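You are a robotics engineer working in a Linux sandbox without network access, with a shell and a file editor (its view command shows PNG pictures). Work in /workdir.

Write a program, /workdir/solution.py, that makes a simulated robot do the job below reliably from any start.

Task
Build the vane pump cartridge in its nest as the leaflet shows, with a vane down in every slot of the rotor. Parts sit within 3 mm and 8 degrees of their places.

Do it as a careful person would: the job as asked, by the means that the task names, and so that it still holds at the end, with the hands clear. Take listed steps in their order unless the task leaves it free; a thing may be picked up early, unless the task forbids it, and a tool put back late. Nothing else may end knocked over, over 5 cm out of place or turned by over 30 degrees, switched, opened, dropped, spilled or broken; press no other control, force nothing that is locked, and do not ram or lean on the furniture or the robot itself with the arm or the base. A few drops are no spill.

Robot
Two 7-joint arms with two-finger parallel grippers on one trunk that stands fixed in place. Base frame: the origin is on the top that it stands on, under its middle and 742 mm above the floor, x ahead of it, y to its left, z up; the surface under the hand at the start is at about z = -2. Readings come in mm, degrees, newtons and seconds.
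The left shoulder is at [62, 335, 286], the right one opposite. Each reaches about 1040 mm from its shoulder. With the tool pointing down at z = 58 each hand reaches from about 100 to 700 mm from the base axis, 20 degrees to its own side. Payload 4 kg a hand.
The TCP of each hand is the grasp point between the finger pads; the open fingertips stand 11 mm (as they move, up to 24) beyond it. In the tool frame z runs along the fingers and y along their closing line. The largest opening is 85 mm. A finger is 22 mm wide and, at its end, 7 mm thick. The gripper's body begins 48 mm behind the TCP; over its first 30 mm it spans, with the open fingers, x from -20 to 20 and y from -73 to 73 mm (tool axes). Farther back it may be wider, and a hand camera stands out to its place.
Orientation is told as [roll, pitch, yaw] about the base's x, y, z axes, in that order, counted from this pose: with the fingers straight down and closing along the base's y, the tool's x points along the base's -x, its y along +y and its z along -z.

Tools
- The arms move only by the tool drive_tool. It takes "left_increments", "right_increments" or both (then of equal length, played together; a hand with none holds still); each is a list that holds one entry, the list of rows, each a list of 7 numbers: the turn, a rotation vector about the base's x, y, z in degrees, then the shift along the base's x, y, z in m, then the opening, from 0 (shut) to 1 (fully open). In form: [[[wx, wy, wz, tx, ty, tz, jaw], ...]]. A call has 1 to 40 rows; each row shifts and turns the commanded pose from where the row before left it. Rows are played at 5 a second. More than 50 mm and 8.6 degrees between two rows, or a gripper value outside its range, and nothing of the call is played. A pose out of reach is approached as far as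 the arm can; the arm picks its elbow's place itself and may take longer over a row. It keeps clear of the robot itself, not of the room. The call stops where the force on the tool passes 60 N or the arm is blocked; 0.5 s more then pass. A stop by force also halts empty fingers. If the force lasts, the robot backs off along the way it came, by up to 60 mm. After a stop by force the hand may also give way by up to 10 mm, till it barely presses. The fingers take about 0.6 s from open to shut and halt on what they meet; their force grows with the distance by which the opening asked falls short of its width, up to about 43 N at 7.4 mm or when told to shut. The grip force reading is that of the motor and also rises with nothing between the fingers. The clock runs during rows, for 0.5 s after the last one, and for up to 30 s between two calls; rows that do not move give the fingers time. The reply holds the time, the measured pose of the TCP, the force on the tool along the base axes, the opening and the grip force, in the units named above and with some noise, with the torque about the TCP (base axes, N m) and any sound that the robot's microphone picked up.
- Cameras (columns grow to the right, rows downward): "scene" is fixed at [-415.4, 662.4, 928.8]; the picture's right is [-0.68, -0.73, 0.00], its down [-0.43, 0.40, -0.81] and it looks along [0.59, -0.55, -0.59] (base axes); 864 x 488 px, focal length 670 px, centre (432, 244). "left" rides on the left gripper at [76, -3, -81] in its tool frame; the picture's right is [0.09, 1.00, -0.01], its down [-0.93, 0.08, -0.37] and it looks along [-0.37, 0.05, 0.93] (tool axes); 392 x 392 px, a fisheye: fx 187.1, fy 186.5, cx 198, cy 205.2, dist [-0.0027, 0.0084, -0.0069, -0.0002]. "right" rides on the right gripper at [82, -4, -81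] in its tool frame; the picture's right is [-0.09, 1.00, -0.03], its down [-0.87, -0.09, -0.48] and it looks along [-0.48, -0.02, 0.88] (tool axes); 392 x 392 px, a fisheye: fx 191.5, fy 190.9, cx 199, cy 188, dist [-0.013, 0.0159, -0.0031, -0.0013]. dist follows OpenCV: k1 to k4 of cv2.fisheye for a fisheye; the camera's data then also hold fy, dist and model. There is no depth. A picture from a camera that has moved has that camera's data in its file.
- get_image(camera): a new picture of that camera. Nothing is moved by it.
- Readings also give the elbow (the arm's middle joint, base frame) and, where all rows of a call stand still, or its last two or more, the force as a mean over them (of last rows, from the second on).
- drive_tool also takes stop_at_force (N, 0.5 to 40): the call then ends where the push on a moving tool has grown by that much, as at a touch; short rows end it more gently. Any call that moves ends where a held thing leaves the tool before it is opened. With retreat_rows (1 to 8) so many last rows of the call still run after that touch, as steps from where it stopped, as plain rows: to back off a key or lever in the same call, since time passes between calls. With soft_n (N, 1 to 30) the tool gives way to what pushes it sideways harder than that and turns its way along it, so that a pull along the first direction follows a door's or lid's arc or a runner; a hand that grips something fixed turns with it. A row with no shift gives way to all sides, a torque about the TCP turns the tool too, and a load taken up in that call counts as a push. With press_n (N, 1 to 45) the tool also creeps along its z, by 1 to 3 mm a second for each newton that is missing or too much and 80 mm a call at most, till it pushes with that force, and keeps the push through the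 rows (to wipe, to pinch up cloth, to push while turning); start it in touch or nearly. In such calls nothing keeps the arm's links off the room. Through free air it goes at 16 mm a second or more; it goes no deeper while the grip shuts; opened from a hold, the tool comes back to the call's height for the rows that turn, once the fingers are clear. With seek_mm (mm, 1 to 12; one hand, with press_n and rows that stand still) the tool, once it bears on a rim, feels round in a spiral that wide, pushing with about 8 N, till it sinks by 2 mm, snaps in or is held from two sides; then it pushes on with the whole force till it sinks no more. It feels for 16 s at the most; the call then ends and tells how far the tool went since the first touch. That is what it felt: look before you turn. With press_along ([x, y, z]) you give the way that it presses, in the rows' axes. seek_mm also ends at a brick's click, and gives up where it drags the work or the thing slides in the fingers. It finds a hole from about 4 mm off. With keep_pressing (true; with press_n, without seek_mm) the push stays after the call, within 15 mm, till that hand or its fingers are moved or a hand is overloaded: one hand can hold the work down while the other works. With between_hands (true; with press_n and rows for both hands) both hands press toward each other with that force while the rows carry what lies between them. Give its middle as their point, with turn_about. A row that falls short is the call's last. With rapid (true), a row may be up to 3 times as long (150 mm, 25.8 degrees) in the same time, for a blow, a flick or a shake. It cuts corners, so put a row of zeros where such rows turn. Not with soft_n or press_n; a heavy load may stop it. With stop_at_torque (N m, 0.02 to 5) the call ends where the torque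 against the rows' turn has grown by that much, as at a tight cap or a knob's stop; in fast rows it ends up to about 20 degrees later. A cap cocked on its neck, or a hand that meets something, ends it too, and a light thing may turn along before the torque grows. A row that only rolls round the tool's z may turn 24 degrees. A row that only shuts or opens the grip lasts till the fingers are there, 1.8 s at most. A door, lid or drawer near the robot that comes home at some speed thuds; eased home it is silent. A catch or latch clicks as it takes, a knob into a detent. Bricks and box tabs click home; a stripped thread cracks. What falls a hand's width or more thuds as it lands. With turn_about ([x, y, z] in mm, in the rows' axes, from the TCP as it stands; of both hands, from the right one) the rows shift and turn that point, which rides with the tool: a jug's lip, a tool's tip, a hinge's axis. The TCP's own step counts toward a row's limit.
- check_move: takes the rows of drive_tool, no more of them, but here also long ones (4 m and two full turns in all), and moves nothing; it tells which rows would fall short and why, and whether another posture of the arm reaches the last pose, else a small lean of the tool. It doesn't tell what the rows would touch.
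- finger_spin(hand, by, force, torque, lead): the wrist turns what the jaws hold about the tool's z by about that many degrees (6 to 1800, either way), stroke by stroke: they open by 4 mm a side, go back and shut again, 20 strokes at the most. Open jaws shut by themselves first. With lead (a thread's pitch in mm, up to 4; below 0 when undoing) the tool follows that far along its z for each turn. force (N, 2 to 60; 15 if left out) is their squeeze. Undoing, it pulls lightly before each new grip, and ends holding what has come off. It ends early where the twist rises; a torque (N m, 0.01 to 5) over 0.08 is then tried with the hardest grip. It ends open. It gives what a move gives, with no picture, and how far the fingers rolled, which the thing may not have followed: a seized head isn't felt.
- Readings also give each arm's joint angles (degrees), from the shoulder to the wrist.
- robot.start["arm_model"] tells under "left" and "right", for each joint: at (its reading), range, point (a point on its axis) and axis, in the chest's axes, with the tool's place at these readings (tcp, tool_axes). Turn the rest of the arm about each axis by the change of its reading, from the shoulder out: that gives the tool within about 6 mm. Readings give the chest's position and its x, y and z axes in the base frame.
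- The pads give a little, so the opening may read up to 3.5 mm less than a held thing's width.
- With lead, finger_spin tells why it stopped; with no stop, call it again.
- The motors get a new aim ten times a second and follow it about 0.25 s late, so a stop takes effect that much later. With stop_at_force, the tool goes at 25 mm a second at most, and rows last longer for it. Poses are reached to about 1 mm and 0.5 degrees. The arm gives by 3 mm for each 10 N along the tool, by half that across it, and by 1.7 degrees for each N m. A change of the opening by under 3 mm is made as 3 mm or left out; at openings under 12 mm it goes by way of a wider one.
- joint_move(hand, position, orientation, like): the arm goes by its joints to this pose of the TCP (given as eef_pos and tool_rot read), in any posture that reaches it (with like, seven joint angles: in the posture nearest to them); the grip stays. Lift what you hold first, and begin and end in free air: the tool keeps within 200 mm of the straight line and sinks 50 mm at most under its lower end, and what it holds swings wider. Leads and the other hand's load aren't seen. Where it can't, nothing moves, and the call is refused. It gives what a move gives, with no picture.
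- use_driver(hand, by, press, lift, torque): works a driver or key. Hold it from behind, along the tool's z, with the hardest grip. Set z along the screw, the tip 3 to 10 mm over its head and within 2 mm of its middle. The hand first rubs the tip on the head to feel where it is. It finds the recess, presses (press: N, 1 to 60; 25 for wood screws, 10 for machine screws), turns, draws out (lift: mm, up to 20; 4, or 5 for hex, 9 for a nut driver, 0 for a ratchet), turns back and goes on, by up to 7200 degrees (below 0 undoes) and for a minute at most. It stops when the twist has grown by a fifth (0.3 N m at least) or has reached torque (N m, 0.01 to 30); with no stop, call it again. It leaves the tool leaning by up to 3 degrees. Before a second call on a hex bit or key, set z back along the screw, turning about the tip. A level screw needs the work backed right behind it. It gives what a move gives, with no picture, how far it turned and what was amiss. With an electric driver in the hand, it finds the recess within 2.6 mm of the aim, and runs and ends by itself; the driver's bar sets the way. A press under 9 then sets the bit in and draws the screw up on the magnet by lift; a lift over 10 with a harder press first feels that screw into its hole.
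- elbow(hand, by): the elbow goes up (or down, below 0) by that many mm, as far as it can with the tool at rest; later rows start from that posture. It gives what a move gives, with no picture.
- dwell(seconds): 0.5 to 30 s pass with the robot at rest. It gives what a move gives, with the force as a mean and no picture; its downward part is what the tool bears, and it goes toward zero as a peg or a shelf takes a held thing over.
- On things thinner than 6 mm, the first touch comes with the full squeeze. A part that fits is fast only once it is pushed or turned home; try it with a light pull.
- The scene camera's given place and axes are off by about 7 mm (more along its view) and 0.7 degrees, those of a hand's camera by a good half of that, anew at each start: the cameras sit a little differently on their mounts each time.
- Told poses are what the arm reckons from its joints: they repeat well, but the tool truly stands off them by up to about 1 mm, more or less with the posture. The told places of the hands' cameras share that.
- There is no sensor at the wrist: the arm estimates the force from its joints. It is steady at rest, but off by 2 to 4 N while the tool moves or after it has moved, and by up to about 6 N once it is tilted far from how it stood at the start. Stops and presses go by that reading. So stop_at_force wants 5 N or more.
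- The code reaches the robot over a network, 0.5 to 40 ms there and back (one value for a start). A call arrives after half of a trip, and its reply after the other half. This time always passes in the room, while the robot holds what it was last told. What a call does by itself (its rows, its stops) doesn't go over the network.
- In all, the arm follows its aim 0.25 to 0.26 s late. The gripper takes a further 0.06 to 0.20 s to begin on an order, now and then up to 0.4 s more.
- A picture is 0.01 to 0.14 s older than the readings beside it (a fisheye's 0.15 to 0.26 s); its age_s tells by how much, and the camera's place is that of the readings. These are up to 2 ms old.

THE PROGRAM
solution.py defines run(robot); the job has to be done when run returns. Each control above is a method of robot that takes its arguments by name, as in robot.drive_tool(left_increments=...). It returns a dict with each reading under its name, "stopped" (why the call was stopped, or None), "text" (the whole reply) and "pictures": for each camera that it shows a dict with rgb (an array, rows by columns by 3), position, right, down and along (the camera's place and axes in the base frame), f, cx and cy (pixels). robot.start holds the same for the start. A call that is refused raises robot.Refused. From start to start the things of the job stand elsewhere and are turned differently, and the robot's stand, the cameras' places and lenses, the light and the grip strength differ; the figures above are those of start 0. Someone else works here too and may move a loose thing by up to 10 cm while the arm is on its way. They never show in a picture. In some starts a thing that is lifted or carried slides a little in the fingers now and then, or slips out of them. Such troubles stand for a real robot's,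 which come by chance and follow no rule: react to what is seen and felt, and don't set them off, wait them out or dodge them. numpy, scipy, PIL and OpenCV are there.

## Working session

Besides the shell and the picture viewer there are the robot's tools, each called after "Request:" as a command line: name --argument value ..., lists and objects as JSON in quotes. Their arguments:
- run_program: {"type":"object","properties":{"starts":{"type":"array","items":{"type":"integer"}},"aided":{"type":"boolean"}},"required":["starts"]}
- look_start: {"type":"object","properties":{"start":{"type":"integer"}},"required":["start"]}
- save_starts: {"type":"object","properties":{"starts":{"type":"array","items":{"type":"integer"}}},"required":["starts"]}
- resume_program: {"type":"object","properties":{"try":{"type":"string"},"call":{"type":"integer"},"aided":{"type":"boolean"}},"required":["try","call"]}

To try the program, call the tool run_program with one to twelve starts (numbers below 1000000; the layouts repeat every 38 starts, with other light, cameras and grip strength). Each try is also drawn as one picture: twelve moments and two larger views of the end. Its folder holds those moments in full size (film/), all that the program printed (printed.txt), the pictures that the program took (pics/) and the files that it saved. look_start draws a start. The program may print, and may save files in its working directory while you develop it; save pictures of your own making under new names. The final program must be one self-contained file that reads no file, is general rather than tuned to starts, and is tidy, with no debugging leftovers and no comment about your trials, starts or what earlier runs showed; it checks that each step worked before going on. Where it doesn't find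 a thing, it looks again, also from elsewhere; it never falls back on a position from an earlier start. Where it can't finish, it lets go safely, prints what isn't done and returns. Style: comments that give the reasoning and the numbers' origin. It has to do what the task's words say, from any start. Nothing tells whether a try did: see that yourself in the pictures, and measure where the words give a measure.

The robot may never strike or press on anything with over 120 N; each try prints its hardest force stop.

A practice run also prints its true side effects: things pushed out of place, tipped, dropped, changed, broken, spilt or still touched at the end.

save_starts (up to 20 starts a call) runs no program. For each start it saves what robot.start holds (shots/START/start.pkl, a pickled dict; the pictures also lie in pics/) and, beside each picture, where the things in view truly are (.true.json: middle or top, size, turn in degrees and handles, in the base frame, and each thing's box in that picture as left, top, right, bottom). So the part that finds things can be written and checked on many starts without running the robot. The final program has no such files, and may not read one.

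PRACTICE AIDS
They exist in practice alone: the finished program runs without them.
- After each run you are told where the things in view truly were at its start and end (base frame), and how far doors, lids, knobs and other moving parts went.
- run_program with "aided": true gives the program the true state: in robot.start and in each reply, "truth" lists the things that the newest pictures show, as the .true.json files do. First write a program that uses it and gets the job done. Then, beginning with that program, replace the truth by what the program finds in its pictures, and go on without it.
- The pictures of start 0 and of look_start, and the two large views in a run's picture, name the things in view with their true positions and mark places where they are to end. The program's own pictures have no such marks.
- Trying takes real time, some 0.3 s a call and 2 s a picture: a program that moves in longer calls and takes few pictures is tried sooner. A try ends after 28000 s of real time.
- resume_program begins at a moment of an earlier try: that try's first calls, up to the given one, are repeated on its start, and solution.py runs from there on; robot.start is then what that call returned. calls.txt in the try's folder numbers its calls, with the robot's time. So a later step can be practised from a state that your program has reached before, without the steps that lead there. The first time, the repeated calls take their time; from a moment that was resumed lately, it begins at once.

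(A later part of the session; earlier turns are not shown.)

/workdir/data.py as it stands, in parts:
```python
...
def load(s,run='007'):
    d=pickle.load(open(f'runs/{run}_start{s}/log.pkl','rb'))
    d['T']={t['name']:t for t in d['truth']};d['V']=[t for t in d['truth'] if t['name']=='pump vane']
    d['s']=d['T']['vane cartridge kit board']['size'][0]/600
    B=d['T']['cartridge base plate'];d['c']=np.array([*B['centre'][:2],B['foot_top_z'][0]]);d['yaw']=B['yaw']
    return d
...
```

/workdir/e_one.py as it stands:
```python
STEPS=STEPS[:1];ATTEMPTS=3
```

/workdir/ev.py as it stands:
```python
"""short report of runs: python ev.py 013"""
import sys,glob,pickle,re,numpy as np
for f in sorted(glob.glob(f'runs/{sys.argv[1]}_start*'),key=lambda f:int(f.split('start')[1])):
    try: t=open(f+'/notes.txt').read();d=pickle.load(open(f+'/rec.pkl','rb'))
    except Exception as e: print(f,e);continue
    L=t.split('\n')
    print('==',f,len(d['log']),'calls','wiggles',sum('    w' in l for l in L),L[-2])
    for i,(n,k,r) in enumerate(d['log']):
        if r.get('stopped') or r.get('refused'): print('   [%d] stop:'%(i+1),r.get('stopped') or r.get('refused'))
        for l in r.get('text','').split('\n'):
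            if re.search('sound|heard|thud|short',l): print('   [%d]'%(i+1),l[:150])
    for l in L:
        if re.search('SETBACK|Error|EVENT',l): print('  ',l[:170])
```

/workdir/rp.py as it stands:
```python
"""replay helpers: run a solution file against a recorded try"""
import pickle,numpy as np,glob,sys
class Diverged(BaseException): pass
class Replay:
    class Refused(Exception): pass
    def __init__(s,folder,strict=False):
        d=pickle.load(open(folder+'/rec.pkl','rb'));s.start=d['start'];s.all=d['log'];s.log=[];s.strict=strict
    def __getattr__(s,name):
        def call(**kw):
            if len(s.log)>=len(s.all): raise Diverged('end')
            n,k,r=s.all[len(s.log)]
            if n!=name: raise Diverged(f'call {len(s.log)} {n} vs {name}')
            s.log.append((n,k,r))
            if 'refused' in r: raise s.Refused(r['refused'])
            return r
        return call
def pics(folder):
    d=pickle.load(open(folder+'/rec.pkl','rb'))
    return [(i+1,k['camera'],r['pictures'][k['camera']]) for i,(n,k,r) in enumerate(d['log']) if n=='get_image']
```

```bash
cd /workdir && python - <<'E'
import pickle,glob,re
for f in sorted(glob.glob('runs/01[567]_*/rec.pkl')):
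    d=pickle.load(open(f,'rb'))
    for i,(n,k,r) in enumerate(d['log']):
        for l in r.get('text','').split('\n'):
            if 'out of reach' in l:
                side=l.split()[0];rows=k.get(side+'_increments',[[]])[0]
                prev=next((x[2][side+'_eef_pos'] for x in d['log'][:i][::-1] if side+'_eef_pos' in x[2]),None)
                print(f[5:-8],i+1,len(rows),prev,r[side+'_eef_pos'],side[0],re.sub(r' \(1 is at the shoulder\)','',l.split('can:')[1])[:110])
E
```

```text
015_start100 126 33 [380.8, 420.2, 360.2] [202.4, -257.5, 360.0] l  row 22 (row 22: the arm would meet the other arm; short by 19.0 mm and 1.0 degrees)
015_start100 178 0 [288.7, -315.6, 62.3] [288.7, -315.9, 62.6] l  row 1
015_start100 307 7 [126.0, -220.1, 65.9] [126.0, -220.0, 65.9] l  row 2 (row 2: the arm would meet the robot's body; short by 25.0 mm and 0.0 degrees)
015_start100 314 7 [132.8, -160.7, 66.4] [131.1, -226.8, 66.3] l  row 4 (row 4: the arm would meet the robot's body; short by 8.0 mm and 0.0 degrees)
015_start100 316 7 [131.1, -226.8, 66.3] [131.2, -226.6, 66.6] l  row 2 (row 2: the arm would meet the robot's body; short by 25.0 mm and 0.0 degrees)
015_start100 325 7 [135.6, -219.5, 65.4] [135.4, -233.6, 66.0] l  row 2 (row 2: the arm would meet the robot's body; short by 11.0 mm and 0.0 degrees)
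015_start100 332 7 [125.2, -154.5, 65.7] [124.0, -218.5, 65.4] l  row 4 (row 4: the arm would meet the robot's body; short by 9.0 mm and 0.0 degrees)
015_start100 334 7 [124.0, -218.5, 65.4] [124.1, -218.2, 65.8] l  row 2 (row 2: the arm would meet the robot's body; short by 25.0 mm and 0.0 degrees)
015_start100 343 7 [137.2, -230.4, 65.8] [137.0, -235.9, 65.6] l  row 2 (row 2: the arm would meet the robot's body; short by 20.0 mm and 0.0 degrees)
015_start100 352 7 [129.3, -218.4, 66.0] [128.7, -225.1, 66.5] l  row 2 (row 2: the arm would meet the robot's body; short by 18.0 mm and 0.0 degrees)
015_start100 359 7 [128.9, -158.9, 66.0] [127.2, -222.3, 65.2] l  row 4 (row 4: the arm would meet the robot's body; short by 11.0 mm and 0.0 degrees)
015_start100 361 7 [127.2, -222.3, 65.2] [127.7, -222.4, 66.0] l  row 2 (row 2: the arm would meet the robot's body; short by 25.0 mm and 0.0 degrees)
015_start100 370 7 [138.8, -223.4, 66.2] [138.3, -238.5, 65.3] l  row 2 (row 2: the arm would meet the robot's body; short by 9.0 mm and 0.0 degrees)
015_start91 94 0 [429.5, 191.9, 88.0] [429.5, 191.8, 88.0] r  row 1
015_start91 172 33 [380.3, 420.3, 360.2] [214.9, -263.7, 359.4] l  row 22 (row 22: the arm would meet the other arm; short by 5.0 mm and 0.0 degrees)
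015_start91 224 0 [322.5, -297.1, 57.8] [321.5, -297.8, 58.1] l  row 1
015_start91 343 0 [425.7, -198.1, 63.6] [425.8, -198.0, 63.7] l  row 1
015_start91 429 0 [426.4, -248.2, 63.8] [426.8, -247.9, 63.4] l  row 1
015_start92 198 0 [307.5, -172.5, 51.4] [307.5, -172.5, 51.8] l  row 1
015_start92 295 0 [169.4, -295.9, 51.6] [170.4, -296.2, 52.2] l  row 1
015_start93 64 0 [682.3, 22.5, 80.1] [682.5, 22.9, 80.1] r  row 1
015_start93 189 0 [691.0, 94.6, 54.5] [691.0, 94.6, 54.5] l  row 1
015_start96 35 0 [250.3, 282.5, 85.7] [250.3, 282.2, 85.5] r  row 1
015_start96 248 0 [381.3, -276.7, 60.4] [381.2, -276.9, 60.7] l  row 1
016_start114 157 0 [288.4, -211.7, 61.7] [288.1, -212.0, 61.8] l  row 1
016_start114 256 0 [251.0, -302.4, 61.1] [251.2, -302.4, 61.4] l  row 1
016_start117 40 0 [352.7, 239.4, 55.1] [352.6, 239.4, 54.6] r  row 1
016_start123 74 0 [458.4, 102.1, 69.2] [458.3, 102.3, 69.3] r  row 1
016_start123 80 0 [447.8, 99.9, 39.7] [447.6, 99.9, 39.2] r  row 1
016_start93 65 0 [682.2, 22.2, 81.1] [682.3, 22.5, 81.5] r  row 1
017_start116 130 0 [362.2, -220.6, 64.1] [361.9, -220.8, 64.3] l  row 1
017_start116 456 0 [235.6, 104.6, 45.3] [235.4, 104.4, 45.1] l  row 1
017_start130 35 0 [182.7, 217.9, 77.9] [182.5, 217.7, 78.2] r  row 1
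017_start131 65 0 [680.2, 22.5, 80.5] [680.1, 22.8, 80.2] r  row 1
017_start131 163 0 [695.0, 139.7, 64.9] [694.9, 139.5, 64.5] l  row 1
017_start131 193 0 [670.5, 116.4, 67.4] [670.3, 116.5, 66.9] l  row 1
017_start131 210 0 [740.1, 111.6, 61.0] [741.1, 111.8, 61.2] l  row 1
017_start133 311 30 [380.7, 420.8, 360.0] [260.2, -120.6, 360.2] l  row 17 (row 17: joint 6 at its end; short by 9.0 mm and 1.0 degrees)
017_start139 33 0 [313.2, 267.2, 82.7] [312.9, 268.2, 83.2] r  row 1
017_start139 280 0 [261.6, 73.7, 39.7] [261.4, 73.0, 39.8] l  row 1
017_start139 370 8 [323.4, 150.0, 103.4] [324.5, 149.8, 103.1] l  row 4 (row 4: joint 1 at its end; short by 1.0 mm and 6.0 degrees)
017_start139 372 0 [324.4, 150.0, 103.2] [324.4, 150.1, 103.2] l  row 1
017_start139 373 3 [324.4, 150.1, 103.2] [331.1, 145.6, 103.8] l  row 2 (row 2: joint 1 at its end; short by 27.0 mm and 0.0 degrees)
017_start139 385 0 [412.0, 119.1, 64.0] [412.0, 119.1, 63.9] l  row 1
017_start139 421 10 [360.7, 211.0, 72.0] [284.5, 79.8, 92.4] l  row 6 (row 6: joint 1 at its end; short by 14.0 mm and 0.0 degrees)
```

```bash
cd /workdir && cat inhand.py; python ev.py 017 | grep -v "did not close\|no vane is" | cut -c1-150
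```

```text
from dev import *
for f in sorted(x[:-8] for x in glob.glob(f'runs/{sys.argv[1]}*/rec.pkl')):
    d=pickle.load(open(f+'/rec.pkl','rb'));last=d['start'];o=[];seen={};moved=[]
    for i,(n,k,r) in enumerate(d['log']):
        if n!='get_image':
            if 'left_eef_pos' in r: last=r
            continue
        side=k['camera']
        if side=='scene': continue
        T=pose(last[side+'_eef_pos'],Rotation.from_euler('xyz',last[side+'_tool_rot'],degrees=True).as_matrix()@DOWN)
        for t in r['truth']:
            if 'centre' not in t or 'tilt' not in t: continue
            p=apply(inverse(T),t['centre'])
            if length(p-(0,0,25))<18 and last[side+'_gripper_force']>10: o.append('%d:%s(%.0f %.0f %.0f t%d)'%(i+1,t['name'][-4:],*p,t['tilt']))
            elif t['name'] in('slotted rotor','cam ring','top port plate','cartridge base plate','vane cartridge leaflet'):
                q=seen.get(t['name']);seen[t['name']]=t['centre']
                if q and length(np.subtract(q,t['centre']))>4 and abs(q[2]-t['centre'][2])<13: moved.append((i+1,t['name'],q,t['centre']))
    print(f[5:],' '.join(o).replace(':vane',''),'MOVED',moved)
== runs/017_start116 733 calls wiggles 6 cpu 145
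   [61] stop: stopped in row 7 (right hand): the force on the tool changed by as much as was asked; the commanded pose now lies on the row's line, as 
   [103] stop: stopped in row 6 (right hand): the force on the tool changed by as much as was asked; the commanded pose now lies on the row's line, as
   [142] stop: stopped in row 6 (left hand): the held thing left the tool; the commanded pose is now the measured one
   [142] SETBACK TEST DROP
   [275] SETBACK TEST DROP
   [345] SETBACK TEST DROP
== runs/017_start118 300 calls wiggles 0 cpu 63
   [63] stop: stopped in row 7 (right hand): the force on the tool changed by as much as was asked; the commanded pose now lies on the row's line, as 
   [100] stop: stopped in row 7 (right hand): the force on the tool changed by as much as was asked; the commanded pose now lies on the row's line, as
   [163] SETBACK TEST DROP
   [270] SETBACK no arm reaches it
== runs/017_start130 386 calls wiggles 1 cpu 69
   [61] stop: stopped in row 7 (right hand): the force on the tool changed by as much as was asked; the commanded pose now lies on the row's line, as 
   [113] stop: stopped in row 7 (right hand): the force on the tool changed by as much as was asked; the commanded pose now lies on the row's line, as
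   [207] stop: stopped in row 11 (left hand): the held thing left the tool; the commanded pose is now the measured one
   [73] SETBACK the cam ring is no longer where it was
   [178] SETBACK TEST DROP
   [207] SETBACK the left arm was stopped: stopped in row 11 (left hand): the held thing left the tool; the commanded pose is now the measured one
== runs/017_start131 431 calls wiggles 0 cpu 94
   [164] SETBACK TEST DROP
   [243] SETBACK TEST DROP
== runs/017_start133 604 calls wiggles 4 cpu 118
   [40] stop: stopped in row 6 (right hand): the held thing left the tool; the commanded pose is now the measured one
   [63] stop: stopped in row 6 (right hand): the held thing left the tool; the commanded pose is now the measured one
   [103] stop: stopped in row 7 (right hand): the force on the tool changed by as much as was asked; the commanded pose now lies on the row's line, as
   [144] stop: stopped in row 7 (right hand): the force on the tool changed by as much as was asked; the commanded pose now lies on the row's line, as
   [289] stop: stopped in row 4 (right hand): the held thing left the tool; the commanded pose is now the measured one
   [311] left hand out of reach, approached as far as the arm can: row 17 (row 17: joint 6 at its end (1 is at the shoulder); short by 9.0 mm and 1.0 
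   [461] stop: stopped in row 1 (right hand): the held thing left the tool; the commanded pose is now the measured one
   [40] SETBACK the right arm was stopped: stopped in row 6 (right hand): the held thing left the tool; the commanded pose is now the measured one
   [63] SETBACK the right arm was stopped: stopped in row 6 (right hand): the held thing left the tool; the commanded pose is now the measured one
   [232] SETBACK TEST DROP
   [289] SETBACK the right arm was stopped: stopped in row 4 (right hand): the held thing left the tool; the commanded pose is now the measured one
   [311] SETBACK the left arm does not get there
   [461] SETBACK the right arm was stopped: stopped in row 1 (right hand): the held thing left the tool; the commanded pose is now the measured one
== runs/017_start139 424 calls wiggles 0 cpu 68
   [62] stop: stopped in row 7 (right hand): the force on the tool changed by as much as was asked; the commanded pose now lies on the row's line, as 
   [99] stop: stopped in row 7 (right hand): the force on the tool changed by as much as was asked; the commanded pose now lies on the row's line, as 
   [370] left hand out of reach, approached as far as the arm can: row 4 (row 4: joint 1 at its end (1 is at the shoulder); short by 1.0 mm and 6.0 de
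   [373] left hand out of reach, approached as far as the arm can: row 2 (row 2: joint 1 at its end (1 is at the shoulder); short by 27.0 mm and 0.0 d
   [421] left hand out of reach, approached as far as the arm can: row 6 (row 6: joint 1 at its end (1 is at the shoulder); short by 14.0 mm and 0.0 d
   [135] SETBACK TEST DROP
   [306] SETBACK TEST DROP
   [370] SETBACK the left arm does not get there
   [373] SETBACK the left arm does not get there
```

```bash
cd /workdir
python inhand.py 017_start133;python inhand.py 015_start91; python inhand.py 014;  python inhand.py 013; grep -v "  h \|    w " runs/017_start133/notes.txt | cut -c1-200 | grep -v "nest?\|slots" | sed -n 3,75p
```

```text
017_start133 39:otor(-0 -1 18 t0) 62:otor(-0 0 18 t0) 79:otor(-1 -0 17 t0) 81:otor(-0 -1 18 t0) 120:ring(0 -0 14 t0) 122:ring(1 -0 15 t0) 179(-4 -0 29 t0) 181(-4 -0 29 t0) 288(3 -0 29 t1) 361(-4 0 29 t1) 363(-4 0 29 t1) 384(4 0 29 t1) 386(4 -0 29 t0) MOVED [(43, 'slotted rotor', [221.0, 119.0, 23.0], [257.0, 91.0, 23.0]), (66, 'slotted rotor', [257.0, 91.0, 23.0], [264.0, 86.0, 23.0])]
015_start91 38:otor(-0 0 20 t0) 61:otor(1 -0 20 t23) 64:otor(0 0 19 t0) 100:ring(-0 1 18 t0) 103:ring(-0 -0 18 t0) 155(-4 -0 28 t1) 157(-3 0 28 t0) 185(-3 -1 28 t1) 187(-4 -1 29 t1) 209(5 0 28 t2) 211(3 0 29 t1) 233(-3 -0 29 t1) 256(-2 -0 30 t0) 258(-2 0 29 t0) 281(-4 -0 29 t1) 283(-5 -0 31 t0) 304(4 -1 29 t1) 306(3 -0 28 t1) 360(4 -0 28 t0) 362(4 -0 28 t0) MOVED [(43, 'slotted rotor', [305.0, 90.0, 19.0], [346.0, 51.0, 25.0]), (87, 'slotted rotor', [346.0, 51.0, 25.0], [380.0, -7.0, 34.0])]
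014_start90 38:otor(-1 0 23 t0) 41:otor(-2 -0 27 t0) 91:ring(-0 0 18 t0) 94:ring(1 -0 18 t0) 151(3 0 27 t0) 153(3 -0 28 t0) 176(2 -0 28 t1) 178(2 -0 28 t0) 201(3 -0 28 t1) 203(3 -0 28 t0) 224(-5 0 28 t0) 226(-5 0 28 t0) 248(-5 -0 28 t0) 250(-5 0 28 t0) 274(-6 -0 28 t0) 276(-6 0 27 t0) 299(-4 -1 27 t1) 301(-4 -1 28 t1) 370(-4 -1 28 t1) 372(-4 -0 28 t1) 402:late(-2 -0 30 t0) 405:late(-2 0 30 t0) MOVED []
014_start91 38:otor(-0 1 20 t0) 41:otor(-1 0 20 t0) 80:ring(-1 -0 19 t0) 83:ring(-1 0 18 t0) 138(-4 0 28 t2) 140(-3 -0 29 t1) 165(4 0 27 t1) 167(3 -1 28 t1) MOVED []
013_start39 39:otor(-0 -1 18 t0) 42:otor(0 0 18 t0) 79:ring(-0 -1 15 t0) 82:ring(-1 -0 14 t0) 136(3 -0 30 t1) 138(3 -0 29 t1) 162(-4 -0 30 t1) 164(-4 -0 30 t1) 188(-5 0 29 t1) 190(-4 -0 30 t1) 214(-5 -1 30 t2) 216(-5 -1 30 t2) 240(-5 0 30 t1) 242(-4 -0 30 t1) 266(3 -0 29 t6) 268(3 -0 30 t1) 292(3 -0 30 t2) 294(3 -0 30 t2) 324(-6 -1 29 t19) 326(-6 -1 28 t3) 357(-6 -1 29 t3) MOVED []
013_start44 27:otor(2 -0 17 t0) 30:otor(1 1 18 t0) 68:ring(-2 1 15 t0) 71:ring(-1 1 16 t0) 126(5 0 31 t8) 128(4 -1 30 t1) 163(4 -0 29 t1) 165(5 -0 29 t0) 189(3 -0 29 t7) 191(3 1 29 t1) 215(4 0 30 t0) 217(2 1 30 t0) 241(-3 1 29 t0) 243(-3 -1 28 t0) 267(-2 1 29 t1) 269(-2 0 29 t0) 293(-2 1 30 t1) 295(-3 2 29 t0) MOVED []
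013_start45 39:otor(-0 -1 19 t0) 42:otor(-0 -0 19 t0) 77:ring(-0 -0 16 t0) 80:ring(0 -0 16 t0) 134(-3 -0 29 t1) 136(-3 -0 29 t1) 159(-4 -0 29 t0) 161(-3 -1 29 t0) 184(-3 -1 28 t1) 186(-3 -1 29 t1) 209(4 -0 27 t1) 211(4 -0 28 t1) 234(3 0 29 t1) 236(3 -0 29 t1) 259(3 -0 28 t0) 261(3 0 29 t0) 284(3 -0 29 t2) 286(3 -0 29 t1) 309(-3 -0 29 t1) 311(-4 -0 30 t1) 332:late(1 -1 27 t0) 335:late(-0 0 27 t0) MOVED []
013_start47 39:otor(0 1 19 t0) 42:otor(-1 0 20 t0) 77:ring(-1 0 18 t14) 80:ring(-1 0 18 t1) 134(-4 0 28 t0) 136(-3 -0 28 t1) 159(-3 -0 29 t0) 161(-4 -0 29 t0) 184(-4 -0 29 t0) 186(-4 0 28 t0) 209(4 -0 30 t0) 211(3 -0 30 t0) 234(4 -0 29 t1) 236(4 0 28 t0) 272(4 -1 29 t0) 274(4 -0 28 t0) 297(4 -0 28 t0) 299(4 0 28 t0) 322(-3 0 28 t1) 324(-3 -0 29 t0) 345:late(-0 -0 27 t22) 348:late(-0 -0 26 t1) MOVED []
013_start51 39:otor(0 -0 18 t0) 42:otor(0 -1 18 t0) 83:ring(1 -0 16 t24) 86:ring(1 0 15 t1) 141(4 -0 28 t1) 143(3 -1 28 t0) 166(4 -1 29 t2) 168(3 -0 29 t5) 191(4 0 29 t1) 193(4 0 28 t0) 216(4 -1 30 t0) 218(3 1 29 t0) 241(-4 -1 30 t2) 243(-4 -1 29 t1) 266(-4 -1 30 t4) 268(-4 -0 30 t1) 291(-4 -1 29 t1) 293(-3 -0 29 t1) 316(2 -1 30 t1) 318(2 -0 29 t1) MOVED []
013_start63 39:otor(-0 0 20 t0) 42:otor(0 -1 20 t0) 77:ring(0 -0 17 t0) 80:ring(0 0 17 t0) 132(4 0 29 t0) 134(4 -0 29 t0) 157(-3 0 29 t2) 159(-3 -0 30 t6) 182(-3 0 29 t0) 184(-4 -0 30 t1) 234(3 0 30 t0) 236(2 -0 30 t0) 259(2 -0 30 t1) 261(2 1 30 t1) 284(4 0 29 t1) 286(3 -0 29 t0) 309(-3 -1 30 t0) 311(-4 1 30 t0) 333:late(0 0 26 t0) 336:late(-0 0 26 t0) MOVED []
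013_start64 39:otor(1 -1 18 t0) 42:otor(1 0 18 t0) 79:ring(0 -0 14 t0) 82:ring(1 0 15 t0) 147(-3 1 29 t0) 149(-3 -0 30 t0) 173(-5 -1 28 t7) 175(-4 -0 28 t3) 210(-5 0 26 t2) 212(-3 -0 26 t2) 254(4 1 28 t0) 256(4 -0 28 t1) 280(5 0 27 t9) 282(5 -1 28 t1) 305(5 0 28 t8) 307(4 -0 28 t1) 348(5 0 28 t9) 350(4 -0 27 t1) 389(-2 -0 28 t0) 391(-3 -0 28 t1) 412:late(2 -0 24 t0) 415:late(2 -0 24 t0) MOVED []
013_start66 39:otor(-0 1 20 t0) 42:otor(-1 1 20 t0) 77:ring(1 0 17 t0) 80:ring(0 -0 17 t0) 134(-4 -0 29 t0) 136(-4 0 29 t0) 160(-5 -1 29 t0) 162(-4 -0 29 t0) 185(-4 1 30 t2) 187(-4 -0 29 t1) 210(3 -0 29 t3) 212(3 0 29 t5) 238(3 0 29 t5) 240(3 -0 29 t4) 264(3 -0 29 t0) 266(3 0 28 t0) 289(3 -1 29 t0) 291(3 0 29 t0) 314(-3 -0 29 t2) 316(-4 -0 29 t1) 337:late(-0 -0 27 t0) 340:late(-0 -0 27 t0) MOVED []
[26] calibrated right 0.86 0.99 [331.51  30.71  10.5 ] -87.94 105.37
[28] spot [[(0.24, [221, 119])], [(0.39, [408, 9])], [(0.41, [388, 160])]]
[32] spot [[(0.29, [221, 119])], [], []]
[32] measured rotor [220.52 118.36  10.01  -1.19   3.01  58.25] 0.95
[32] grip right room 4.89 open 55.73 lean 0.0 [ 0.    0.   31.75]
[34] relook [221.17 119.26   9.88   0.     0.    58.26]
[37] picked 41.5 41.73 [ 0.2  -0.33  0.13] [1.  0.3 1.5]
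[40] SETBACK the right arm was stopped: stopped in row 6 (right hand): the held thing left the tool; the commanded pose is now the measured one
[45] seated? rotor [ 1.45  1.8   0.35  3.34 -3.78  0.15] 0.36
[49] spot [[(0.34, [257, 90])], [(0.39, [409, 8])], []]
[49] measured rotor [272.26  61.63  12.83  -9.12  26.68  66.62] 0.35
[51] spot [[(0.26, [257, 92])], [(0.38, [410, 9])], [(0.41, [388, 160])]]
[55] spot [[(0.37, [257, 91])], [], []]
[55] measured rotor [256.77  90.44  10.13  -1.36   2.51  69.47] 0.97
[55] grip right room 4.89 open 55.73 lean 0.0 [ 0.    0.   31.75]
[57] relook [257.32  91.47   9.94   0.     0.    69.69]
[60] picked 41.5 41.73 [-0.43  0.34  0.19] [0.9 0.7 0.2]
[63] SETBACK the right arm was stopped: stopped in row 6 (right hand): the held thing left the tool; the commanded pose is now the measured one
[68] seated? rotor [-0.44 -1.42 -1.62 -0.49  1.45 -0.27] 0.25
[72] spot [[(0.34, [264, 86])], [(0.2, [409, 8])], []]
[72] measured rotor [263.6   85.28   9.8    0.97   2.24 167.94] 0.97
[72] grip right room 4.89 open 55.73 lean 0.0 [ 0.    0.   31.75]
[74] relook [263.94  85.97   9.6    0.     0.   167.96]
[77] picked 41.5 41.73 [ 0.35 -0.1  -0.35] [ 1.3 -0.1  0.6]
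[103] pressed [ 0.19  0.71 -0.96] [ 0.5  0.5 -0.1]
[109] seated? rotor [-0.51 -0.02  1.21  0.04  0.13  0.02] 0.84
[113] spot [[(0.43, [409, 9])], []]
[113] measured cam ring [409.91   9.06  10.05  -0.25   0.65 -26.73] 0.99
[113] grip right room 4.5 open 75.12 lean 0.0 [ 0.    0.   28.12]
[115] relook [410.22   9.07   9.68   0.     0.   -26.89]
[118] picked 60.5 61.12 [-0.39 -0.26  0.4 ] [0.8 1.3 2.1]
[144] pressed [-0.6  -0.17 -0.78] [2.5 0.7 0.5]
[150] seated? cam ring [-0.03 -0.56 -0.28 -0.45 -0.48 -0.01] 1.0
[168] vanes [(2.98, 23, [115, -83, 12]), (2.97, 23, [211, -83, 13]), (2.54, 23, [164, -83, 13]), (2.52, 23, [260, 0, 12]), (2.49, 23, [117, 0, 13]), (2.44, 23, [210, 0, 13]), (2.36, 23, [163, 0, 12]),
[168] grip right room 5.64 open 18 lean 0.0 [-3.5   0.   29.55]
[174] vane stand [(2.46, 23, [252.2, -88.5, 24.4, -1.5, 0.8, 6.4]), (1.1, 23, [261.9, -90.1, 23.7, -14.6, 6.2, -0.8])]
[174] grip right room 5.64 open 18 lean 0.0 [-3.5   0.   29.55]
[177] picked 2.9 2.74 [-0.25  0.52  0.19] [3.4 0.1 2.6]
[181] rotor [-0.38  0.26  0.    0.    0.    1.91] slot 67.5
[195] grip right room 5.64 open 18 lean 10.0 [-2.56  0.   29.47]
[201] vane stand [(2.21, 23, [255.8, -182.7, 24.3, 2.4, 1.3, 3.6])]
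[201] grip right room 5.64 open 18 lean 10.0 [-2.56  0.   29.47]
[204] picked 2.9 2.74 [-0.54  0.08 -0.09] [3.3 0.3 1.9]
[208] rotor [-0.1  -0.08  0.    0.    0.    2.42] slot 112.5
[220] grip right room 5.52 open 24 lean 0.0 [-3.5   0.   29.55]
[226] vane stand [(2.07, 23, [254.0, -135.9, 24.0, 6.2, 0.9, 1.3]), (1.31, 23, [263.9, -137.9, 22.9, -8.6, 3.7, 6.6])]
[226] grip right room 5.52 open 24 lean 0.0 [-3.5   0.   29.55]
[229] picked 2.9 2.74 [-0.6   0.6   0.19] [ 1.8 -2.7  2.5]
[232] SETBACK TEST DROP
[241] vanes [(1.68, 2, [151, -82, 10]), (1.45, 23, [262, -73, 10]), (1.07, 23, [73, -166, 15]), (0.91, 23, [215, -9, 12]), (0.82, 23, [250, -13, 9])]
[251] vane stray [(1.49, 2, [255.0, -123.7, 20.2, -7.1, -1.7, 12.9]), (0.12, 2, [253.8, -112.6, 19.5, 1.4, 8.6, 10.7])]
[251] grip right room 5.24 open 37.87 lean 0.0 [ 0.    0.   22.53]
[259] picked 31.2 24.87 [-0.55 -1.41  4.77] [-2.7 -0.3  2. ]
[261] SETBACK the fingers did not close on it
[269] vanes [(1.1, 23, [210, -10, 12]), (1.08, 2, [151, -82, 9]), (1.03, 23, [170, -8, 13]), (0.95, 23, [97, -3, 9]), (0.7, 23, [117, -85, 10])]
[271] grip right room 5.52 open 24 lean 0.0 [ 3.5   0.   29.55]
[277] vane stand [(1.4, 23, [338.5, -179.7, 21.7, 9.1, 2.7, -9.5])]
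[277] grip right room 5.52 open 24 lean 0.0 [ 3.5   0.   29.55]
[283] vane stand [(2.32, 23, [339.5, -180.1, 24.0, -1.5, 1.5, 5.2])]
[283] grip right room 5.64 open 18 lean 0.0 [ 3.5   0.   29.55]
[286] picked 2.9 2.74 [-0.34  0.23 -0.21] [ 1.  -0.5  1.2]
[289] SETBACK the right arm was stopped: stopped in row 4 (right hand): the held thing left the tool; the commanded pose is now the measured one
[298] vanes [(1.3, 2, [150, -84, 7]), (1.0, 2, [227, 5, 9]), (0.91, 23, [121, -11, 12]), (0.88, 23, [256, -10, 11]), (0.77, 23, [263, 9, 9])]
[308] vane stray [(1.69, 2, [255.0, -124.3, 20.3, 17.0, 5.5, 14.1]), (0.15, 2, [253.4, -113.1, 19.2, -0.6, 4.3, 9.3])]
[308] grip left room 5.24 open 37.87 lean 0.0 [ 7.23  0.   22.53]
[311] SETBACK the left arm does not get there
[319] vanes [(1.73, 2, [229, 9, 3]), (1.3, 2, [268, -83, 12]), (1.24, 23, [201, -10, 10]), (1.14, 2, [103, 0, 7]), (0.89, 23, [250, -8, 13])]
[329] vane stray [(1.56, 2, [345.9, -196.8, 21.3, -8.5, -5.6, 83.4]), (0.15, 2, [338.9, -187.9, 18.3, 8.0, -7.2, -8.4])]
[329] grip right room 5.23 open 23.68 lean 0.0 [17.91  0.   22.92]
[338] picked 0.0 10.68 [-0.26 -0.29 -0.43] [ 0.8 -0.9  3.3]
[340] SETBACK the fingers did not close on it
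[348] vanes [(0.98, 23, [109, 8, 10]), (0.95, 2, [228, 11, 6]), (0.91, 2, [271, -83, 8]), (0.89, 2, [151, -83, 9]), (0.83, 23, [252, -72, 14])]
[350] grip right room 4.46 open 30 lean 0.0 [-3.5   0.   29.55]
```

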